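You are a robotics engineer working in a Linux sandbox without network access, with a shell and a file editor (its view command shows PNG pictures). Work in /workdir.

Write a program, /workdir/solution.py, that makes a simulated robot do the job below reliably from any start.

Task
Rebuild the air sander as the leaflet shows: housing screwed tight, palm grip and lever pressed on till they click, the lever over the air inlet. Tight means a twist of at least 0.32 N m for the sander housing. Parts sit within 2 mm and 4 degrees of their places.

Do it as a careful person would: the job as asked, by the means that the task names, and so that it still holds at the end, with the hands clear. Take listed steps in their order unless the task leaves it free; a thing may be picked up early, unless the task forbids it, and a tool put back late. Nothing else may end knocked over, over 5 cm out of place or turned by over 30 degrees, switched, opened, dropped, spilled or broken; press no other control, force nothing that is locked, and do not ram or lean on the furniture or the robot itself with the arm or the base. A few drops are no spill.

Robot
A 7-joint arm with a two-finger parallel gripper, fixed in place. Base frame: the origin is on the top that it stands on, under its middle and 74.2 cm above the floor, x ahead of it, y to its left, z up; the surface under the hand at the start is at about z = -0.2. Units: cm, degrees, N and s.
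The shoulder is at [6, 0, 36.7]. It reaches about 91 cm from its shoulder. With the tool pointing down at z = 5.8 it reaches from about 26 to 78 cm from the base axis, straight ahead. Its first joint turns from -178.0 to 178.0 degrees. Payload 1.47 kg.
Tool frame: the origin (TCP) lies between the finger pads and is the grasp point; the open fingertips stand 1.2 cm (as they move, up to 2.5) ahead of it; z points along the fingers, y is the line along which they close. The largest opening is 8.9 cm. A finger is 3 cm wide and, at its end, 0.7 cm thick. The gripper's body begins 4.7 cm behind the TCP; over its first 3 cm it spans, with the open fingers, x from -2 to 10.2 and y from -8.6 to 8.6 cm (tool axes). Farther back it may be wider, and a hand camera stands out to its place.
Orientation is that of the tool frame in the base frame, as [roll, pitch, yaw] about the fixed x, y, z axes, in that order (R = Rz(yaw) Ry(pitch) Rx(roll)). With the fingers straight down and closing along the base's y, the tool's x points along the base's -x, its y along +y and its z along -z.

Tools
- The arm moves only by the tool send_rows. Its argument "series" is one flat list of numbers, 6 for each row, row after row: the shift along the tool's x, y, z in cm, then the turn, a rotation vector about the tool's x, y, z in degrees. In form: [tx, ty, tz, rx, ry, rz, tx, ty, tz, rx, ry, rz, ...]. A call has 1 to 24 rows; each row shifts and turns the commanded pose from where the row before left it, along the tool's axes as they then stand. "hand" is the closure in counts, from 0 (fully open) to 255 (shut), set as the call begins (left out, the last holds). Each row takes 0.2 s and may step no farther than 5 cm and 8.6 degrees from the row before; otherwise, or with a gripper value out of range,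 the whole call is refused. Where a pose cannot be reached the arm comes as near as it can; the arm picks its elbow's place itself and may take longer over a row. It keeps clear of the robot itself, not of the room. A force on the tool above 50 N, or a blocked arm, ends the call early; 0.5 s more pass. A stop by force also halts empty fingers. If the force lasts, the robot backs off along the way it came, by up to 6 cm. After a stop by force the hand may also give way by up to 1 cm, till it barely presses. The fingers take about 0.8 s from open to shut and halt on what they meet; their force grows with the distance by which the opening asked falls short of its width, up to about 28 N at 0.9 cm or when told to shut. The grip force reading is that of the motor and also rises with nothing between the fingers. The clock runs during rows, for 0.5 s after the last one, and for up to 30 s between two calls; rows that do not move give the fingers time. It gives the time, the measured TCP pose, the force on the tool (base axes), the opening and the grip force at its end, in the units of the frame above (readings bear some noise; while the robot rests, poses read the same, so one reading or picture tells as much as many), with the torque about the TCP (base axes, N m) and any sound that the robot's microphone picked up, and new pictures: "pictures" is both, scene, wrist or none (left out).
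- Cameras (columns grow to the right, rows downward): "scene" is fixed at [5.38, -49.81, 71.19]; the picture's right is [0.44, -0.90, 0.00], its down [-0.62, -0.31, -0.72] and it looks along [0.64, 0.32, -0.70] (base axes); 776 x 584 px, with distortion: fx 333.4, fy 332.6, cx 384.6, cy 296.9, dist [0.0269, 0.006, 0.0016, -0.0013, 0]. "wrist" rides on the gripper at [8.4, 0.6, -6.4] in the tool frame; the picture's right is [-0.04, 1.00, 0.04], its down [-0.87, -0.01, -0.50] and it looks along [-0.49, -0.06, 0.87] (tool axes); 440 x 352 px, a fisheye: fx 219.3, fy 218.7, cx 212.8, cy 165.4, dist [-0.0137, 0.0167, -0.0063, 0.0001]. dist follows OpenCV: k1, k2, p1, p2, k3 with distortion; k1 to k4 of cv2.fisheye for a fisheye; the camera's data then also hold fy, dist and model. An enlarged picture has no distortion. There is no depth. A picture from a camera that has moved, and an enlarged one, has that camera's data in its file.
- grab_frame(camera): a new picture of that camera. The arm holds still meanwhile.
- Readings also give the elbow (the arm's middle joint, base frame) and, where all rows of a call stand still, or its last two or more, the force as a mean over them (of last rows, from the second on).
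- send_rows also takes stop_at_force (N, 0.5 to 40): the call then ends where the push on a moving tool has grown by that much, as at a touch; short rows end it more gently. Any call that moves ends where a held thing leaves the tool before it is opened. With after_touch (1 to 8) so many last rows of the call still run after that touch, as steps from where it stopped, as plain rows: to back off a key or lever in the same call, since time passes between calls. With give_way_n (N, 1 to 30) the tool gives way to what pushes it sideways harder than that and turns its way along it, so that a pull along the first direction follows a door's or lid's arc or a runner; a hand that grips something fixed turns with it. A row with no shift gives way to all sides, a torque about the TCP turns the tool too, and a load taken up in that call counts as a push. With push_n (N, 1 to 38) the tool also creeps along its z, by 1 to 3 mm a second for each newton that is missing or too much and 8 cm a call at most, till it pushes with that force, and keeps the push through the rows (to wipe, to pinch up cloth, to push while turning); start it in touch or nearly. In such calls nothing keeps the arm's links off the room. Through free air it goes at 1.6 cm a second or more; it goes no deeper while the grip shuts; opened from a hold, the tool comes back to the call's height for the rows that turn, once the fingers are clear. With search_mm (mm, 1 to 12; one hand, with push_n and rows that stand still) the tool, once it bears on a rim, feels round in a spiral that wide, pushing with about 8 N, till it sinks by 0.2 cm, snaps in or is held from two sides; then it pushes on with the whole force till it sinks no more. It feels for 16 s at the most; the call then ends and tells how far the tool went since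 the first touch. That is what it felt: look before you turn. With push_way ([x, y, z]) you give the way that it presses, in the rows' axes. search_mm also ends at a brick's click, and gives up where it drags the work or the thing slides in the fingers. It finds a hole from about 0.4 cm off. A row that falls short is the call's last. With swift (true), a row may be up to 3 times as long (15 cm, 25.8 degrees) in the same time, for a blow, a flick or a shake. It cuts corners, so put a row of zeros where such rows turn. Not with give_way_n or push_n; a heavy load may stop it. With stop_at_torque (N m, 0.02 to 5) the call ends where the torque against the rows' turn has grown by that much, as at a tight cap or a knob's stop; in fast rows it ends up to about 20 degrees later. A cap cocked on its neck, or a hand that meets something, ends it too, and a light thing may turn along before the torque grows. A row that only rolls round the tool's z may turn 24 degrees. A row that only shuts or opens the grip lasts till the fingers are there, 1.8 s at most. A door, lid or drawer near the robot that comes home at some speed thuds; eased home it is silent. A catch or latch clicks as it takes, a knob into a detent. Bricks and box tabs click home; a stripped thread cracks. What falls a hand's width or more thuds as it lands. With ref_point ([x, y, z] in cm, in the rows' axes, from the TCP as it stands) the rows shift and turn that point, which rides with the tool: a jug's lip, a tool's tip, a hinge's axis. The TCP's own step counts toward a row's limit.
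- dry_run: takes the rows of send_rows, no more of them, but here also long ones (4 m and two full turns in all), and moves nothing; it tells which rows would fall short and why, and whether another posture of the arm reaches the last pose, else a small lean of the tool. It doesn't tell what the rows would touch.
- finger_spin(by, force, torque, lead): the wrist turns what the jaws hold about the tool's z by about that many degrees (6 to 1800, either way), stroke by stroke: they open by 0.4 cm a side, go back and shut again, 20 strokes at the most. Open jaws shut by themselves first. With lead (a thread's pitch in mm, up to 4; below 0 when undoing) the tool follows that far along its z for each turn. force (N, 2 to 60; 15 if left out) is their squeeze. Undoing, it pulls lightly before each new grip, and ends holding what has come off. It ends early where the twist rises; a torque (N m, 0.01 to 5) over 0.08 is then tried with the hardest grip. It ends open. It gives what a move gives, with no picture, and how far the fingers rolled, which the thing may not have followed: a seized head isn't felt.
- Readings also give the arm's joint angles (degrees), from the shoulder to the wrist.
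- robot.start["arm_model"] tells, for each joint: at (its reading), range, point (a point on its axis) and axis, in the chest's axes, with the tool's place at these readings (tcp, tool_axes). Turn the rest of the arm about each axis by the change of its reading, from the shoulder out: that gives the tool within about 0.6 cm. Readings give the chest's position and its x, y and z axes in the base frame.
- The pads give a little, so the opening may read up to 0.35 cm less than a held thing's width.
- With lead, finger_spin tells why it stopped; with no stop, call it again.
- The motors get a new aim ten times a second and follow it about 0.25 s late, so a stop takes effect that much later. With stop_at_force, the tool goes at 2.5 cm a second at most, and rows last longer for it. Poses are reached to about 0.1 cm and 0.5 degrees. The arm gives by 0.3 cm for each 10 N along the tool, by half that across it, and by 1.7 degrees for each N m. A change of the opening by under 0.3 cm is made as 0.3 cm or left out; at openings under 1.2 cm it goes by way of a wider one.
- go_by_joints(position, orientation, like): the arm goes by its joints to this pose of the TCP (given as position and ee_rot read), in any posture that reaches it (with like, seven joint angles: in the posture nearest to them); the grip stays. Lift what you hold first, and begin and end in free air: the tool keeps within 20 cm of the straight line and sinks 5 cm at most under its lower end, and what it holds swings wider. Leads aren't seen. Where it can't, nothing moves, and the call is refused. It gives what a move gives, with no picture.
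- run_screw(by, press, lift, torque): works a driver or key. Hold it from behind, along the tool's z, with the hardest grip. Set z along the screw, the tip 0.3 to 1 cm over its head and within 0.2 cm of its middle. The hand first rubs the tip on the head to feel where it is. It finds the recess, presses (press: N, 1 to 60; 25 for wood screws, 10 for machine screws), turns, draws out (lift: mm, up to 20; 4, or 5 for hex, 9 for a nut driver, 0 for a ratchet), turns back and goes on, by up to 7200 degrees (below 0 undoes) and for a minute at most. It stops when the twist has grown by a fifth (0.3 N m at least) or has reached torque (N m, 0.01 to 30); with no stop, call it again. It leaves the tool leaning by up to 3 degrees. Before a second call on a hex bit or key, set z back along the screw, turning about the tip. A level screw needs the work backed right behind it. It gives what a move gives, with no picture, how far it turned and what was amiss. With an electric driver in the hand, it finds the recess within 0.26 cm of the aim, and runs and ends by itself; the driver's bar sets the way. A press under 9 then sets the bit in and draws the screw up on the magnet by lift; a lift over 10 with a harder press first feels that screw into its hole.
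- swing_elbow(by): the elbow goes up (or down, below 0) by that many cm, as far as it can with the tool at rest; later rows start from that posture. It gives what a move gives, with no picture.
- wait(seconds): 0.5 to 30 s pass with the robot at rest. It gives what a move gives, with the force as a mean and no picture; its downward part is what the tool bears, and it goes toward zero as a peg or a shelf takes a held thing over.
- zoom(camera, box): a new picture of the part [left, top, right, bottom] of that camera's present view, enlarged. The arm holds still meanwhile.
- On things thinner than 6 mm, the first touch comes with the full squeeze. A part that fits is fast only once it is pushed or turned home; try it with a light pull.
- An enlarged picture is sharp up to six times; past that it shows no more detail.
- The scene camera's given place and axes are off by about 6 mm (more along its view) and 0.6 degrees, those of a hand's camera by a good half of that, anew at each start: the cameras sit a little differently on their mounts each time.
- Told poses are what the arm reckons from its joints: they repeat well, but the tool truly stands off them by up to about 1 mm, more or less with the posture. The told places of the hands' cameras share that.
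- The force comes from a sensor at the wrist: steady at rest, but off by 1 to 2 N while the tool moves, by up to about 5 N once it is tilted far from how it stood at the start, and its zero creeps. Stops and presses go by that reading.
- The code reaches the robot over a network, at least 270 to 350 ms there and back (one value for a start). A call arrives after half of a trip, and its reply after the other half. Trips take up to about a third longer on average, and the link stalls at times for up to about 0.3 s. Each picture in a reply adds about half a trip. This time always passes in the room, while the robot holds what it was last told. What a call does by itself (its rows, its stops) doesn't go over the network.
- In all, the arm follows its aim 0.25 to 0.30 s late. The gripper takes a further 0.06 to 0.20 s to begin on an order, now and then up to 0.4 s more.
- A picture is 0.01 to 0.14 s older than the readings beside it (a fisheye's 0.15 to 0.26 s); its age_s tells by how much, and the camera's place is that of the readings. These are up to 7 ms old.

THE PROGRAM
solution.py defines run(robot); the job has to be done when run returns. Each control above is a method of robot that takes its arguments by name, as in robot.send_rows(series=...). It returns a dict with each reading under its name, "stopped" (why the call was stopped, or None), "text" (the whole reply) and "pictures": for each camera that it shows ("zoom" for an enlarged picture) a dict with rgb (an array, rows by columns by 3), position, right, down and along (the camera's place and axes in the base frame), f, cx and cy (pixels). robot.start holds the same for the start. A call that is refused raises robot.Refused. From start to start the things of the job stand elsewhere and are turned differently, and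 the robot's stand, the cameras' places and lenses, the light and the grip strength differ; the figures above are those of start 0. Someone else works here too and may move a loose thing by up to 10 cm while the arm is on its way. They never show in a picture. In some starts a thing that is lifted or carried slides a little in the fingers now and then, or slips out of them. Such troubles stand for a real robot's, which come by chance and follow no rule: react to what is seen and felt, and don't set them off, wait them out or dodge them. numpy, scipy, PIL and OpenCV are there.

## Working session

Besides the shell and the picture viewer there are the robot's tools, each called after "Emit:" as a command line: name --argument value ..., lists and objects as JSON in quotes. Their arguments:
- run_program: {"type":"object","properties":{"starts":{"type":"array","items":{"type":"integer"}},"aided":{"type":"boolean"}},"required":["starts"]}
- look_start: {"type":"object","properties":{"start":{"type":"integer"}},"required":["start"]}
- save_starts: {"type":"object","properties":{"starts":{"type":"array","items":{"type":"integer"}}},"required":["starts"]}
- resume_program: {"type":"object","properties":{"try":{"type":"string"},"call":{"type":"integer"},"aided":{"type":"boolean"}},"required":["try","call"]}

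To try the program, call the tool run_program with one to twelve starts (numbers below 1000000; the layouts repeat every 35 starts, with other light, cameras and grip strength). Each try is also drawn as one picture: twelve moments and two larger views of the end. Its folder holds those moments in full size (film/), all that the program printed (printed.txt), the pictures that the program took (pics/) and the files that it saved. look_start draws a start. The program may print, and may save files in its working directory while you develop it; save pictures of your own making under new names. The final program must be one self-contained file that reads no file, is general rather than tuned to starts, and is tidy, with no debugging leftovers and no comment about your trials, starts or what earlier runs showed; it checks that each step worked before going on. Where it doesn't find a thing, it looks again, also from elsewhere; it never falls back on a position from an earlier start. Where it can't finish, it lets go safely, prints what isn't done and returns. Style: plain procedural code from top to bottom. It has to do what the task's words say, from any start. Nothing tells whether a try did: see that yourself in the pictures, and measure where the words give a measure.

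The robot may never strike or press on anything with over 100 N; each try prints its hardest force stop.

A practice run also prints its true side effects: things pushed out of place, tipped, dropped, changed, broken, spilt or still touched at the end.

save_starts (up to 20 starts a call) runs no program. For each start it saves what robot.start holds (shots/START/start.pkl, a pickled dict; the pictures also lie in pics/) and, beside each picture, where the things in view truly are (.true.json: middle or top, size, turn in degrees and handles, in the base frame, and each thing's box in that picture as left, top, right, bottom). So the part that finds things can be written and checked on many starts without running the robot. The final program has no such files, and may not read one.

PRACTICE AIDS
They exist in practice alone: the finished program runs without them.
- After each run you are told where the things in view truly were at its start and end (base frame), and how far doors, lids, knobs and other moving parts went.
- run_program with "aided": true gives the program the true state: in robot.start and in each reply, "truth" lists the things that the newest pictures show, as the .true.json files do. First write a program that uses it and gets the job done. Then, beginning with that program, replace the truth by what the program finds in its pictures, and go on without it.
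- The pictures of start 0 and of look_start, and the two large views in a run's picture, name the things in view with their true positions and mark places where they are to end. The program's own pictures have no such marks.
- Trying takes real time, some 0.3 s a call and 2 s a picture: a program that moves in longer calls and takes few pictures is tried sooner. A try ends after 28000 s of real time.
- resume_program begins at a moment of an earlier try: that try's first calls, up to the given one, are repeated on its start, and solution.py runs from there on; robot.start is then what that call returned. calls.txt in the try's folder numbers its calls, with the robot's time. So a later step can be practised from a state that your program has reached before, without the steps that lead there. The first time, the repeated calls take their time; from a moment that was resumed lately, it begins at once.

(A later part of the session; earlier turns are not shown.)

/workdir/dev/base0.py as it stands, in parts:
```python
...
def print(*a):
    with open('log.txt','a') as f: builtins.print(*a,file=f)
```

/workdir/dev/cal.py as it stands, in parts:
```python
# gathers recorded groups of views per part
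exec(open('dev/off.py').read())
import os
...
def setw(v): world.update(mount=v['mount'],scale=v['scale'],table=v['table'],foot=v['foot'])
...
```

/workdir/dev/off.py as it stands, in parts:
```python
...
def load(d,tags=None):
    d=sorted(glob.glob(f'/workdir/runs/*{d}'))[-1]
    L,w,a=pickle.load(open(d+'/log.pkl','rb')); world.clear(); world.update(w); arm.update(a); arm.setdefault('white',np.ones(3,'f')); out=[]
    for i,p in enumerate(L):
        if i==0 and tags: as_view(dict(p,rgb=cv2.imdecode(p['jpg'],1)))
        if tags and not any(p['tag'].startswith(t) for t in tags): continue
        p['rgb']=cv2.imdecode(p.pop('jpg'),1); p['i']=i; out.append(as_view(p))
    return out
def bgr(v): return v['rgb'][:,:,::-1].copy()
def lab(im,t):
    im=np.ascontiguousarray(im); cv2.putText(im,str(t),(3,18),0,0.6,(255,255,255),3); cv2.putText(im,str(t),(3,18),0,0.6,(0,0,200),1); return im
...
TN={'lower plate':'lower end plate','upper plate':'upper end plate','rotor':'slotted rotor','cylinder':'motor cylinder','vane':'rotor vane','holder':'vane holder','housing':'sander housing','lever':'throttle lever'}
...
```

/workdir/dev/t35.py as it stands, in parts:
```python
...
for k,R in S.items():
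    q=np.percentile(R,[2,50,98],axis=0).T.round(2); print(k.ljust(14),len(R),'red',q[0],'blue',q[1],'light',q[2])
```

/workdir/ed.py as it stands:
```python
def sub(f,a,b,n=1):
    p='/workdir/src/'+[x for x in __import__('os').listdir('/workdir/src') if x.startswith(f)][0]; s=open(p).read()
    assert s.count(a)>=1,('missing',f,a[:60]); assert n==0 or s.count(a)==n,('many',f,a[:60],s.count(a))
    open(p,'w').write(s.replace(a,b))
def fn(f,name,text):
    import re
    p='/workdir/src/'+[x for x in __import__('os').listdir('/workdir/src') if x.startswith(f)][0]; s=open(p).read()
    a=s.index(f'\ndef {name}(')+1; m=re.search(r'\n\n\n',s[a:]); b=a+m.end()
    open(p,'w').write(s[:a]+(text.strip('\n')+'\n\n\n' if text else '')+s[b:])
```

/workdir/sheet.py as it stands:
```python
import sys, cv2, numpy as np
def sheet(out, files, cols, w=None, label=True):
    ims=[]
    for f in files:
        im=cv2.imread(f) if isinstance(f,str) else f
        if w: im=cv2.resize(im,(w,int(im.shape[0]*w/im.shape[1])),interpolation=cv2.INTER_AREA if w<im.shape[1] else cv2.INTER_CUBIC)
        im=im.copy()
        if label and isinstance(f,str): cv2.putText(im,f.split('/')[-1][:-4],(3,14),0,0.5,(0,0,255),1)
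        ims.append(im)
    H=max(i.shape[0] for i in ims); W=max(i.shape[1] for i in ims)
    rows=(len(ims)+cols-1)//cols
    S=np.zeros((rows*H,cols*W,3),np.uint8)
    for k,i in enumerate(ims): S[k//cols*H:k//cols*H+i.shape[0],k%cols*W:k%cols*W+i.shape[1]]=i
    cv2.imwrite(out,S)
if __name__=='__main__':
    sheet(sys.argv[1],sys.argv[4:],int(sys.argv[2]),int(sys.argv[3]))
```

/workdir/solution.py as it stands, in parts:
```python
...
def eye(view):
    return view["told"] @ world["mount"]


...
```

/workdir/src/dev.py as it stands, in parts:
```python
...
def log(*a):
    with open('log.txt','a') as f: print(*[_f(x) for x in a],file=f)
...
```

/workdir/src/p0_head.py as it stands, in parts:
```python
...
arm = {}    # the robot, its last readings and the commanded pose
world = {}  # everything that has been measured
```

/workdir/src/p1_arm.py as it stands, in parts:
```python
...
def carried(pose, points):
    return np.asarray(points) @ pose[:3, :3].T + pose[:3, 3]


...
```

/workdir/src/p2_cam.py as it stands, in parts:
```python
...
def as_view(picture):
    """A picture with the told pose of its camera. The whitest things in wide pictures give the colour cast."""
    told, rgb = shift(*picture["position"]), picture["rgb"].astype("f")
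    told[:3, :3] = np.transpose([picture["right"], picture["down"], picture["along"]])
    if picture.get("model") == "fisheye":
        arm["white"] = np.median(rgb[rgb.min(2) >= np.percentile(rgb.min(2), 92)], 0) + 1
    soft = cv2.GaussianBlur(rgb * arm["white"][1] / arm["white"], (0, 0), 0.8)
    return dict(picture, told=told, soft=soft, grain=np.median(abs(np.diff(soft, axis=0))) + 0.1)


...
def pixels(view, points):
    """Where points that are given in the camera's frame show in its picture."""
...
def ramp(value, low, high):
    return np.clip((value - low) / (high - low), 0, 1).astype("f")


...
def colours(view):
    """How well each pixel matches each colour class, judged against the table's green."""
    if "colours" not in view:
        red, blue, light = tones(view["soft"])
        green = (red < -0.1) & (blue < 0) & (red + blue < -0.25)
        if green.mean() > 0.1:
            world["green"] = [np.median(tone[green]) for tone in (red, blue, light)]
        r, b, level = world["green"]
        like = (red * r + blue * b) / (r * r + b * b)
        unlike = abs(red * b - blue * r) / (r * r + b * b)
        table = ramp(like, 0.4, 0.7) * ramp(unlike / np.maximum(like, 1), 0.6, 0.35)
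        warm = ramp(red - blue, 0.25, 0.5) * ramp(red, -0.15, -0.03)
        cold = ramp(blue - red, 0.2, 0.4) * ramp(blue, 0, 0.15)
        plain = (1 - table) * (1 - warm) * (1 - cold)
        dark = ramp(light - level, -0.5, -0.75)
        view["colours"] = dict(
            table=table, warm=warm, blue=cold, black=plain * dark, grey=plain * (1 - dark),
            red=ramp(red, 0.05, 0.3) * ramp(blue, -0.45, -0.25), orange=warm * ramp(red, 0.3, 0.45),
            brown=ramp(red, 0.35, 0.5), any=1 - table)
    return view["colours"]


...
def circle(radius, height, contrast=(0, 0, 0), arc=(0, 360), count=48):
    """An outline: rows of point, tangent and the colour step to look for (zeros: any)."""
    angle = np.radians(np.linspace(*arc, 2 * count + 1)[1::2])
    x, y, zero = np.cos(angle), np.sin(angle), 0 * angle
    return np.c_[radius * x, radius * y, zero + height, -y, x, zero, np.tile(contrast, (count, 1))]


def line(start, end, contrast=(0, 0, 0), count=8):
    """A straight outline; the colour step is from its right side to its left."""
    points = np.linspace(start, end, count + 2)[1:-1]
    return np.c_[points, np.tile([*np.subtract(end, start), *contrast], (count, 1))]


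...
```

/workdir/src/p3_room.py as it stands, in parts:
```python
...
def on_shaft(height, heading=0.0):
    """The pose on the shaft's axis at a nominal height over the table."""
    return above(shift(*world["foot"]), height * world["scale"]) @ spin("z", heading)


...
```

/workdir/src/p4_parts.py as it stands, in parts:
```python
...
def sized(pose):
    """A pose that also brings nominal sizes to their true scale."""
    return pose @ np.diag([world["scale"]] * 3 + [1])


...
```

```bash
cd /workdir && python3 - <<'E'
from ed import *
sub('p2','rgb * arm["white"][1] / arm["white"]','rgb * np.sqrt(arm["white"][1] / arm["white"])')
sub('p2','The whitest things in wide pictures give the colour cast.','The whites of wide pictures hint at the colour cast.')
s=open('dev/t35.py').read()
s=s.replace("q=np.percentile(R,[2,50,98],axis=0)","R=np.array(R); R=np.c_[R,R[:,0]-R[:,1],R[:,0]+R[:,1]]; q=np.percentile(R,[0,50,100],axis=0)").replace("'light',q[2])","'light',q[2],'r-b',q[3],'r+b',q[4])")
open('dev/t35.py','w').write(s)
E
python3 dev/t35.py
```

```text
large bearing  32 red [-1.22 -0.82 -0.41] blue [0.56 0.78 0.99] light [-0.58 -0.4  -0.26] r-b [-1.99 -1.58 -1.19] r+b [-0.45 -0.12  0.38]
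table          446 red [-0.52 -0.32 -0.15] blue [-0.45 -0.19 -0.05] light [0. 0. 0.] r-b [-0.29 -0.09  0.09] r+b [-0.97 -0.5  -0.32]
lower plate    34 red [-0.12  0.02  0.11] blue [-0.13  0.    0.09] light [-0.44 -0.17  0.18] r-b [-0.09  0.03  0.11] r+b [-0.2   0.03  0.14]
rotor          38 red [-0.15 -0.02  0.07] blue [-0.09  0.02  0.11] light [-1.27 -0.91 -0.57] r-b [-0.16 -0.06  0.05] r+b [-0.19 -0.01  0.12]
cylinder       30 red [-0.12  0.01  0.1 ] blue [-0.12  0.    0.1 ] light [-0.39 -0.03  0.39] r-b [-0.12  0.01  0.08] r+b [-0.19  0.02  0.15]
holder         169 red [0.06 0.17 0.28] blue [-0.6  -0.44 -0.26] light [-0.15  0.26  0.5 ] r-b [0.43 0.6  0.82] r+b [-0.47 -0.27 -0.06]
vane           490 red [0.5  0.76 0.95] blue [-1.48 -0.55 -0.23] light [-0.84 -0.56 -0.23] r-b [0.92 1.32 2.17] r+b [-0.8   0.14  0.6 ]
upper plate    25 red [0.16 0.3  0.42] blue [-1.95 -1.06 -0.78] light [-0.87 -0.5  -0.12] r-b [1.   1.41 2.19] r+b [-1.7  -0.82 -0.46]
small bearing  28 red [1.22 1.55 1.84] blue [-1.09 -0.39  0.54] light [-1.52 -1.16 -0.95] r-b [1.25 1.94 2.52] r+b [0.19 1.19 2.37]
housing        14 red [0.52 0.64 0.84] blue [-2.02 -0.99 -0.62] light [-0.38 -0.21  0.1 ] r-b [1.18 1.62 2.68] r+b [-1.36 -0.3   0.2 ]
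palm grip      27 red [-0.11  0.02  0.07] blue [-0.    0.08  0.17] light [-1.37 -1.17 -0.97] r-b [-0.16 -0.09  0.03] r+b [-0.07  0.1   0.18]
lever          49 red [-0.13 -0.01  0.09] blue [-0.06  0.02  0.1 ] light [-0.44 -0.23  0.15] r-b [-0.11 -0.    0.06] r+b [-0.19 -0.03  0.13]
plate          27 red [-1.01 -0.49 -0.26] blue [0.17 0.4  0.61] light [-0.8  -0.5  -0.28] r-b [-1.26 -0.84 -0.67] r+b [-0.77 -0.08  0.3 ]
pad            27 red [-0.01  0.14  0.31] blue [-1.08 -0.77 -0.55] light [-0.55 -0.05  0.21] r-b [0.6  0.93 1.16] r+b [-1.02 -0.56 -0.36]
flange         27 red [-0.12  0.01  0.1 ] blue [-0.13  0.01  0.1 ] light [-0.46 -0.16  0.11] r-b [-0.11  0.01  0.08] r+b [-0.19 -0.    0.14]
```

```bash
cd /workdir && python3 - <<'E'
from ed import *
sub('p2','ramp(red - blue, 0.25, 0.5)','ramp(red - blue, 0.22, 0.44)')
sub('p2','ramp(blue - red, 0.2, 0.4)','ramp(blue - red, 0.28, 0.5)')
exec(open('dev/off.py').read())
ims=[];im2=[]
for s in (3,6,10,12,13,15,22):
    L=load(f'033_start{s}',['fallen']); 
    for k in range(0,len(L),3):
        v=L[k]; n=v['tag'][7:]
        t=min([t for t in v['truth'] or [] if t['name']==TN.get(n,n)] or [dict(tilt=-1,centre=[0,0,0])],key=lambda t:norm(pixels(v,carried(inv(eye(v)),t['centre']))-220))
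        if n=='vane': ims.append(lab(bgr(v),f"{s}:{v['i']} {t['tilt']} {t['centre'][2]-world['table']:.1f}"))
        elif t['tilt']>3 or t['centre'][2]-world['table']>1.2: im2+=[lab(bgr(u),f"{s}:{u['i']} {t['tilt']} {t['centre'][2]-world['table']:.1f}") for u in L[k:k+2]]
sheet('v/a.png',ims,7,220); sheet('v/b.png',im2,6,260)
E
```

```text
(no output)
```

View /workdir/v/a.png

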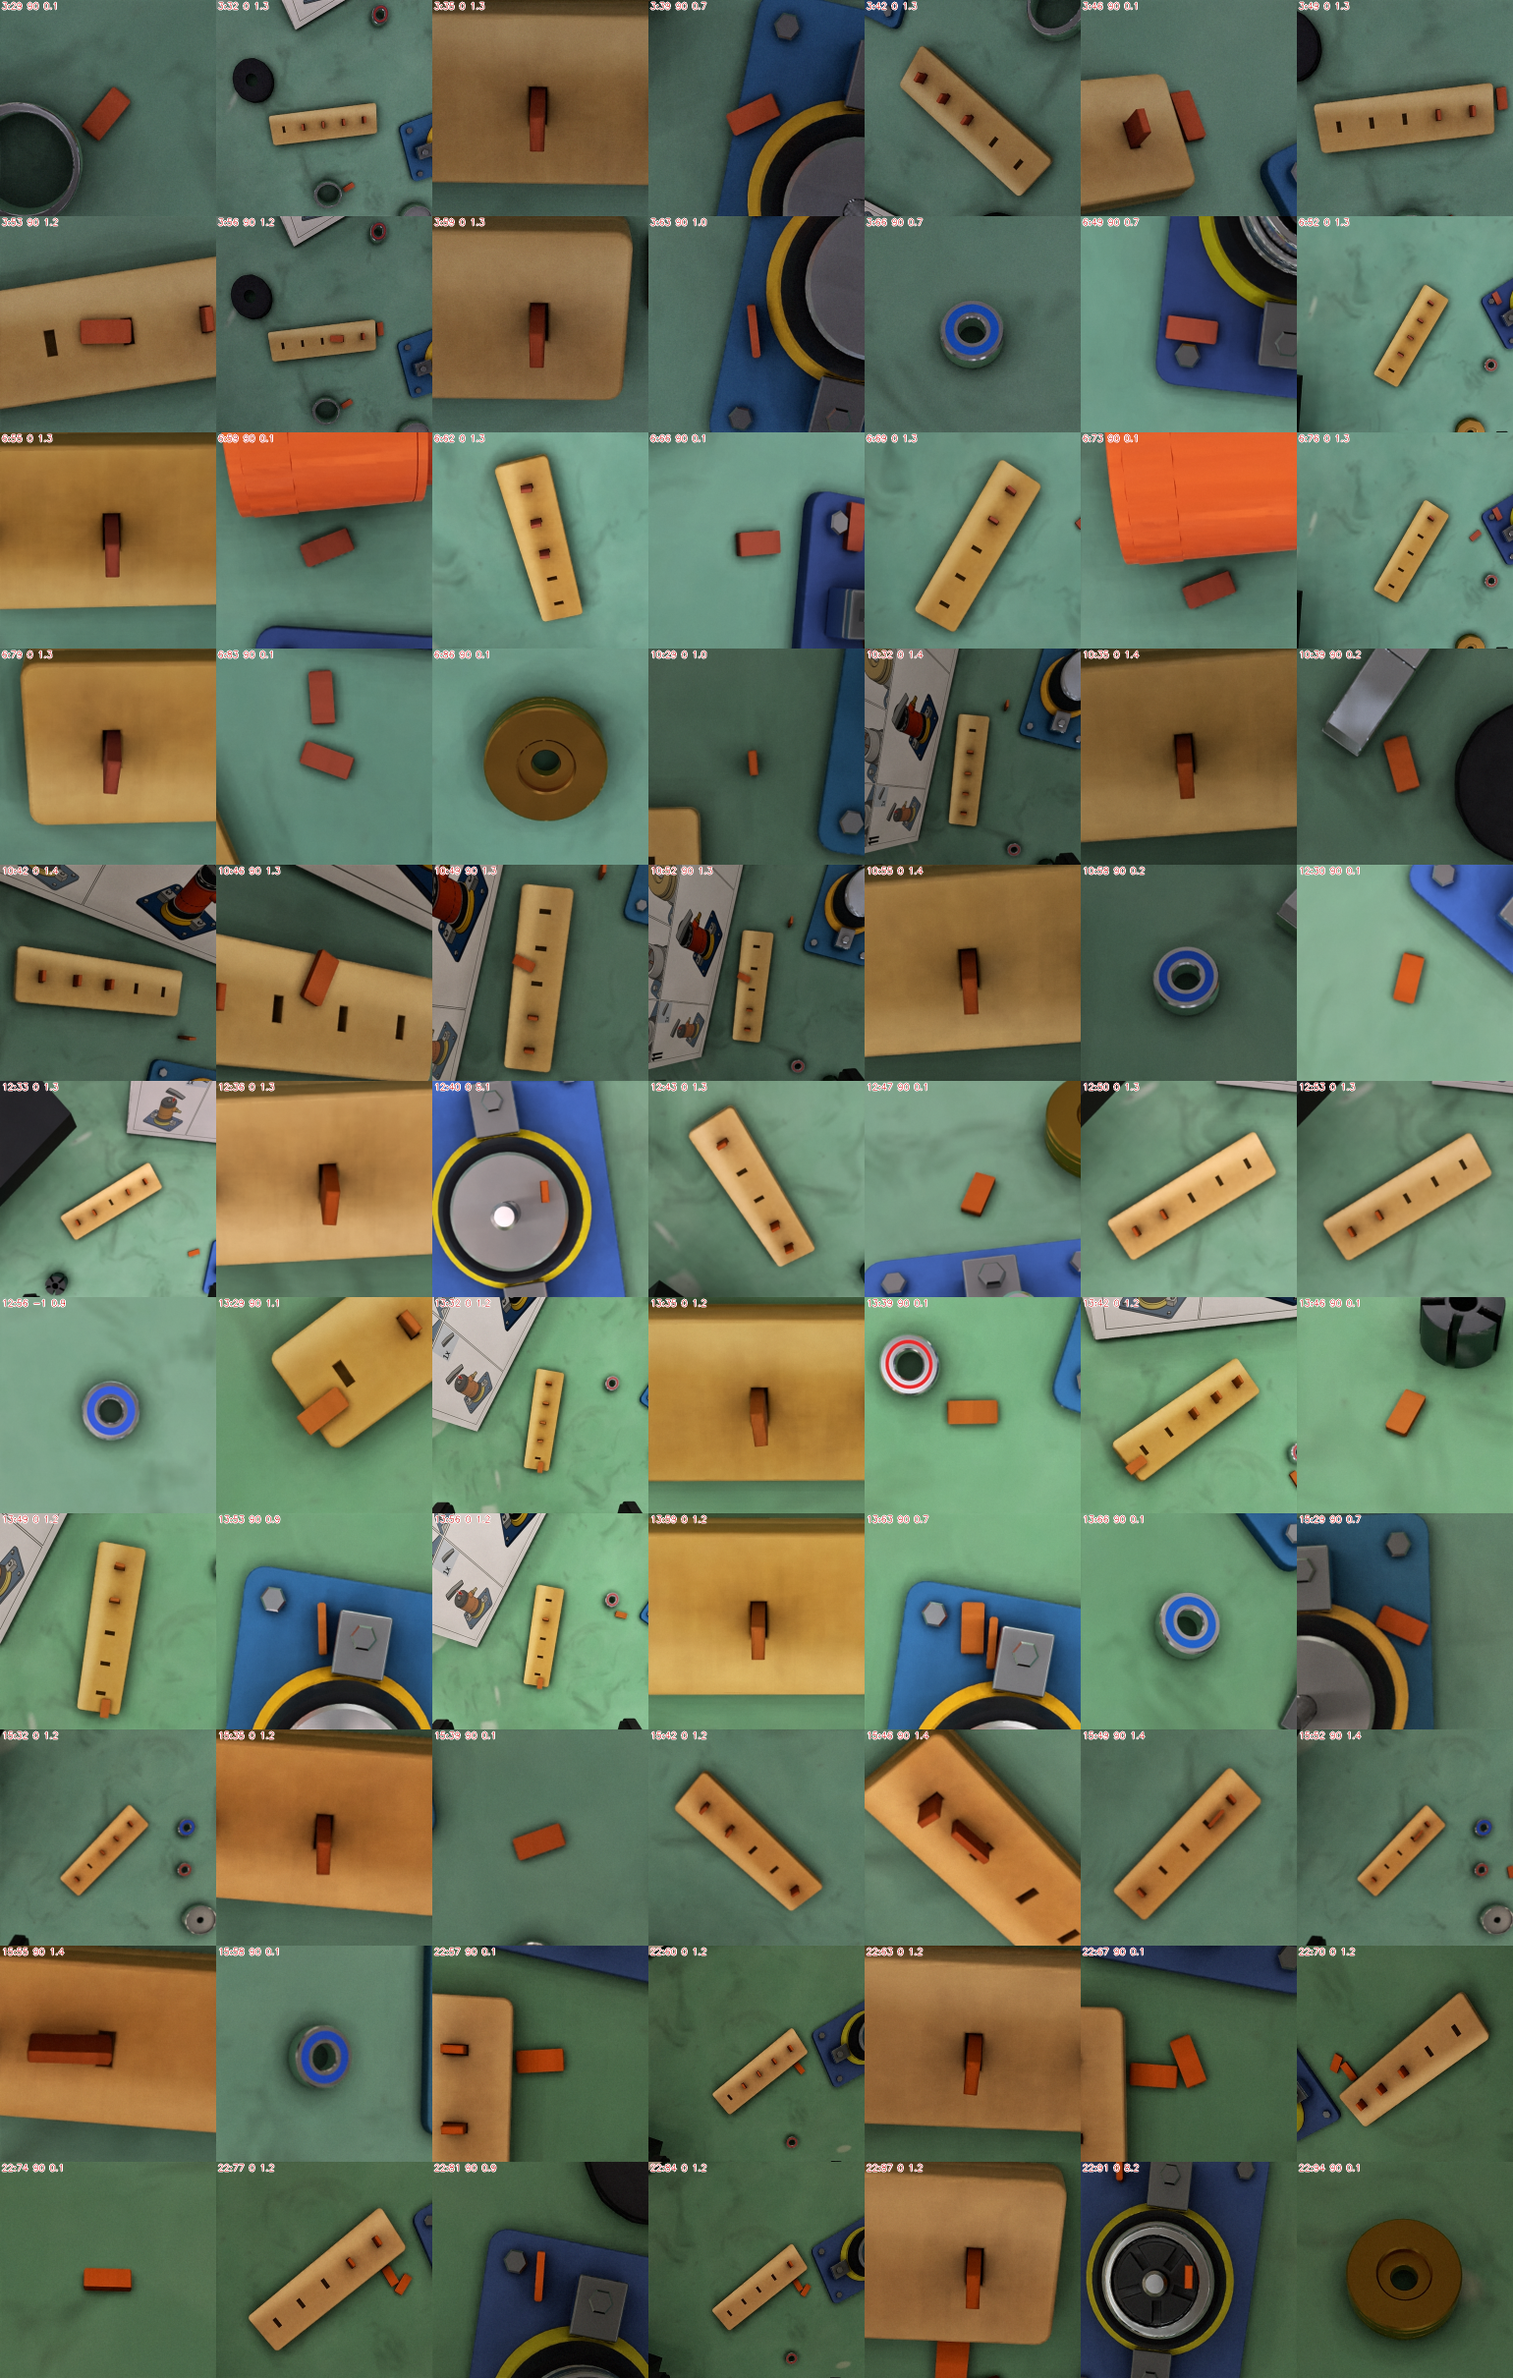

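View /workdir/v/b.png

```text
read_image /workdir/v/b.png failed: ret.returncode=1, ret.stderr=b'convert: the picture is 1560x4420 pixels; each side may be at most 4096\n'
```

```bash
cd /workdir && cat > dev/fall.py <<'E'
exec(open('dev/cal.py').read())
def fallen(pat='033'):
    for d in sorted(glob.glob(f'runs/{pat}_*')):
        L=load(os.path.basename(d),['drop','fallen'])
        for k,v in enumerate(L):
            if v['tag'].startswith('fallen') and L[k-1]['tag'].startswith('drop'):
                n=v['tag'][7:]; setw(v)
                t=min([t for u in L[k:k+3] for t in u['truth'] or [] if t['name']==TN.get(n,n)] or [dict(tilt=-1,centre=[0,0,0])],key=lambda t:norm(pixels(v,carried(inv(eye(v)),t['centre']))-220))
                yield d.split('start')[1],n,t,L[k:k+3],[u for u in L[k-2:k] if u.get('model')!='fisheye'][-1]
E
python3 - <<'E'
exec(open('dev/fall.py').read())
ims=[]
for s,n,t,V,W in fallen():
    if n!='vane' and (t['tilt']>3 or t['centre'][2]-world['table']>1.2): ims+=[lab(bgr(u),f"{s}:{u['i']} {t['tilt']} {t['centre'][2]-world['table']:.1f}") for u in V[:1+(t['tilt']!=0 and t['tilt']!=180 or n in('lever','palm grip'))]]
sheet('v/b.png',ims,6,260); print(len(ims))
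E
```

```text
Traceback (most recent call last):
  File "<stdin>", line 3, in <module>
  File "<string>", line 9, in fallen
IndexError: list index out of range
```

View /workdir/v/b.png

```text
read_image /workdir/v/b.png failed: ret.returncode=1, ret.stderr=b'convert: the picture is 1560x4420 pixels; each side may be at most 4096\n'
```

```bash
cd /workdir && sed -i 's/L\[k-2:k\]/L[max(0,k-2):k]/' dev/fall.py && python3 - <<'E'
exec(open('dev/fall.py').read())
ims=[]
for s,n,t,V,W in fallen():
    if n!='vane' and (t['tilt']>3 or t['centre'][2]-world['table']>1.2): ims+=[lab(bgr(u),f"{s}:{u['i']} {t['tilt']} {t['centre'][2]-world['table']:.1f}") for u in V[:1+(t['tilt']!=0 and t['tilt']!=180 or n in('lever','palm grip'))]]
sheet('v/b.png',ims,6,260); print(len(ims))
E
```

```text
23
```

View /workdir/v/b.png

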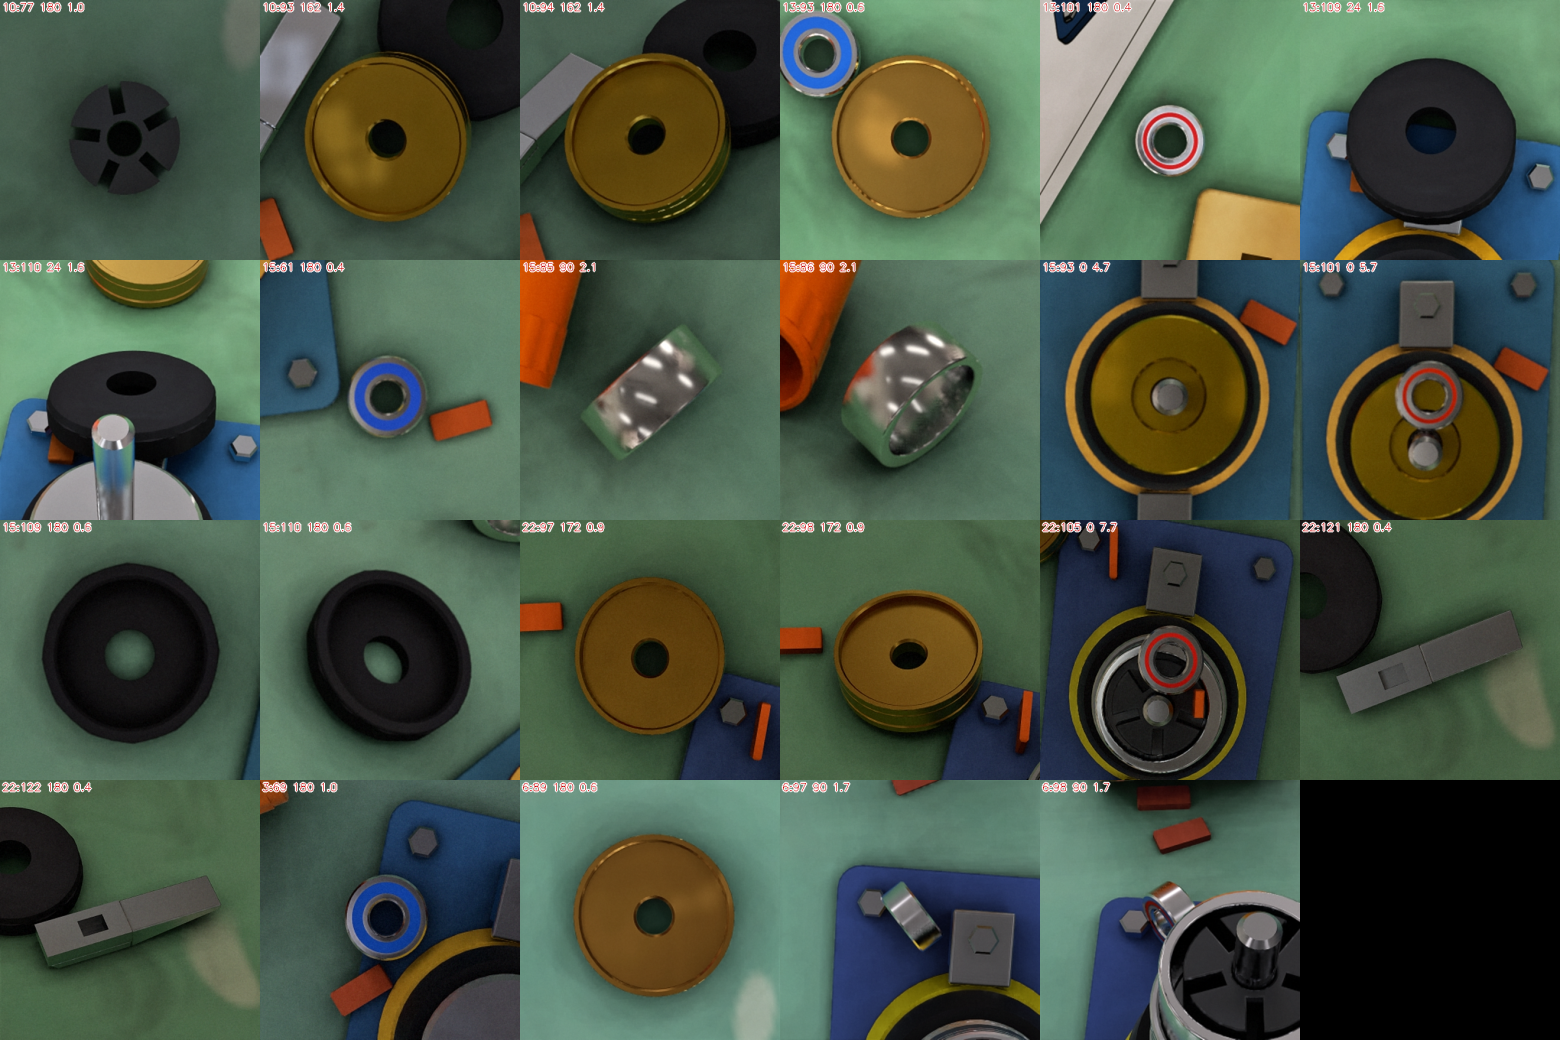

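```bash
cd /workdir && cat > dev/t37.py <<'E'
import glob,re,sys,numpy as np
np.set_printoptions(suppress=True,linewidth=200)
Q=[];B=[]
for f in sorted(sum([glob.glob(f'runs/{p}_*/log.txt') for p in sys.argv[1:]],[])):
    for l in open(f):
        m=re.match(r'(#\d+) \S+ go_b \[(.*?)\].* w \S+ \[(.*?)\](.*)',l)
        if m:
            q=np.array(m[3].split(),int); p=np.array(m[2].split(','),float); Q.append(q)
            if abs(q[2])>7 and 'stopped' not in m[4]: B.append(f"{f[5:-8]} {m[1]} r={np.hypot(p[0]-6,p[1]):.0f} z={p[2]:.0f} {q}")
Q=np.array(Q); print(len(Q),len(B)); print(Q.min(0),Q.max(0)); print('\n'.join(B[::max(1,len(B)//32)]))
ok=Q[abs(Q[:,2])<4]; print(ok[np.argsort(ok[:,5])[:8]]); print(ok[np.argsort(-ok[:,5])[:3]])
E
python3 dev/t37.py 027 03?; python3 -c "
import pickle;print(pickle.load(open('runs/033_start22/log.pkl','rb'))[2]['model']['range'])"
```

```text
4688 87
[-166  -40  -58   40 -139  -91 -172] [110  98  50 174 154 106 171]
027_start211 #2 r=41 z=45 [ 42 -28 -28 124 -16  67 -78]
027_start211 #519 r=55 z=11 [ -34   30   -8  122   98   34 -107]
027_start213 #10 r=41 z=44 [-19 -23  15 124  23  69   3]
027_start214 #3 r=43 z=42 [ 16 -23 -19 127  -9  59 -52]
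027_start216 #201 r=43 z=21 [ 48  -5   9 152   2  16  -1]
027_start217 #164 r=46 z=22 [ 56  -1  10 145   0  18   1]
027_start217 #268 r=52 z=38 [ 60  -5   8 120   9  46 -34]
027_start217 #293 r=56 z=37 [ 11   1  15 116  -1  42   2]
027_start219 #212 r=44 z=21 [-16  -3 -10 148   0  17  -1]
027_start219 #296 r=30 z=14 [ 22  -8  -8 163  -2  25 -48]
027_start219 #395 r=38 z=15 [ 10   0 -17 162  -1   1   0]
032_start221 #260 r=31 z=13 [ 44  -6   8 162   2  24 -90]
032_start222 #138 r=39 z=17 [  28   -2  -12  154  112   18 -163]
032_start222 #267 r=32 z=13 [ 14  -3  -8 160  -1  23 -12]
032_start222 #663 r=49 z=21 [ 40   6   8 138  -2  18   2]
032_start225 #3 r=44 z=40 [ 48 -16 -17 123  -4  62 -73]
032_start227 #490 r=46 z=22 [ 41  -1  13 145   0  17   0]
032_start228 #74 r=42 z=19 [ 25  -2 -10 151  55  17 -81]
032_start228 #78 r=47 z=14 [ 25  16  -9 136  58  23 -84]
032_start230 #130 r=40 z=18 [  32   -3  -11  153  109   17 -159]
032_start230 #374 r=41 z=15 [ 31   3   9 157  -2   2   0]
032_start230 #436 r=44 z=20 [ 32  -1 -22 148  54  18 -79]
032_start231 #400 r=38 z=15 [ 35   0  -8 162  -2   1   2]
032_start231 #504 r=38 z=14 [ 29   4   9 150  28  23 -78]
032_start232 #557 r=53 z=14 [  71   23    8  133 -131   38  156]
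033_start10 #3 r=44 z=42 [ 45 -20 -27 123  -9  64 -75]
033_start10 #104 r=38 z=15 [ 46   0  10 153  45  22  54]
033_start10 #155 r=37 z=15 [ 51   1   8 152  28  25 -30]
033_start10 #537 r=60 z=26 [ -4  60  48 131  -6 -78 -40]
033_start10 #604 r=62 z=9 [ 16  70  27 116  -4 -70 -42]
033_start12 #4 r=44 z=41 [  3 -19 -19 126  -6  58 -51]
033_start12 #295 r=30 z=16 [-26 -14  34 165 -40  31 112]
033_start12 #297 r=41 z=28 [  9 -11  16 137   6  51  35]
033_start12 #487 r=59 z=15 [ 77  98 -58 124  27 -75  70]
033_start12 #491 r=59 z=14 [ 46  38 -28 131   7 -26  25]
033_start13 #136 r=44 z=19 [ 54   2  14 149  -3  11   2]
033_start15 #135 r=32 z=13 [ 17  -1 -12 170 132  41 159]
033_start15 #379 r=46 z=23 [ 31  -4   8 145   2  21  -3]
033_start22 #641 r=68 z=11 [ 62  48 -11 108   2 -15  11]
033_start3 #4 r=43 z=44 [ 26 -25 -30 123 -14  66 -71]
033_start3 #180 r=40 z=18 [ 16  -5   8 158   1   9   0]
033_start3 #504 r=38 z=14 [-24   5   8 150  28  23 -81]
033_start6 #281 r=41 z=19 [ 38  -4  11 155   4  11  -3]
033_start6 #449 r=34 z=12 [ 18   2 -10 166 135  42 158]
[[ 35  67   0 119   0 -91  -1]
 [ 61  68   1 111  -1 -84  -1]
 [ 33  45   2 165  -1 -84  -2]
 [ 17  45   0 162   1 -81   0]
 [ 33  38   2 168  -1 -80  -2]
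 [ 33  38   2 168  -1 -80  -2]
 [ 16  43   1 162   1 -79   0]
 [ 17  39   0 165   1 -78   0]]
[[  16  -18   -1  109    8  106 -152]
 [ -28  -17   -2  108    8  105 -150]
 [  29  -16   -1  107    9  105 -150]]
[[-175.0, 175.0], [-116.0, 118.0], [-175.0, 175.0], [-3.0, 181.0], [-175.0, 175.0], [-95.0, 178.0], [-175.0, 175.0]]
```

```bash
cd /workdir && python3 - <<'E'
exec(open('dev/off.py').read())
L=load('032_start221',['finding']); Z=[v for v in L if v.get('model')!='fisheye']
P=sized(on_shaft(0,world['blocks']['plate'][0][2])); ims=[]
def box(x0,x1,y,z): return np.vstack([line(a,b,count=25)[:,:3] for a,b in (((x0,-y,z),(x1,-y,z)),((x0,y,z),(x1,y,z)),((x0,-y,z),(x0,y,z)),((x1,-y,z),(x1,y,z)))])
pts=np.vstack([box(-6.5,6.5,4.5,.55),box(3.4,5.6,.9,1.8),box(-5.6,-3.4,.9,1.8),circle(3.15,1.2)[:,:3]]+[circle(.55,1.05,count=12)[:,:3]+[x,y,0] for x in(-5.5,5.5) for y in(-3.5,3.5)])
W=load('033_start6',['fallen','drop']); 
L=load('032_start221'); V=[L[77]]+[v for v in L if v.get('model')=='fisheye'][3:6:2]+[L[74]]
for v in V:
    u=pixels(v,carried(inv(eye(v))@P,pts)); c=u.mean(0); h=abs(u-c).max()*1.15; k=250/h
    im=cv2.warpAffine(bgr(v),np.array([[k,0,250-k*c[0]],[0,k,250-k*c[1]]]),(500,500),flags=cv2.INTER_CUBIC)
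    for p in (u-c)*k+250: cv2.circle(im,tuple(int(x) for x in p),1,(255,0,255),-1)
    ims.append(im)
ims+=[bgr(v) for v in Z[9:11]]
sheet('v/a.png',ims,3,450)
E
```

```text
(no output)
```

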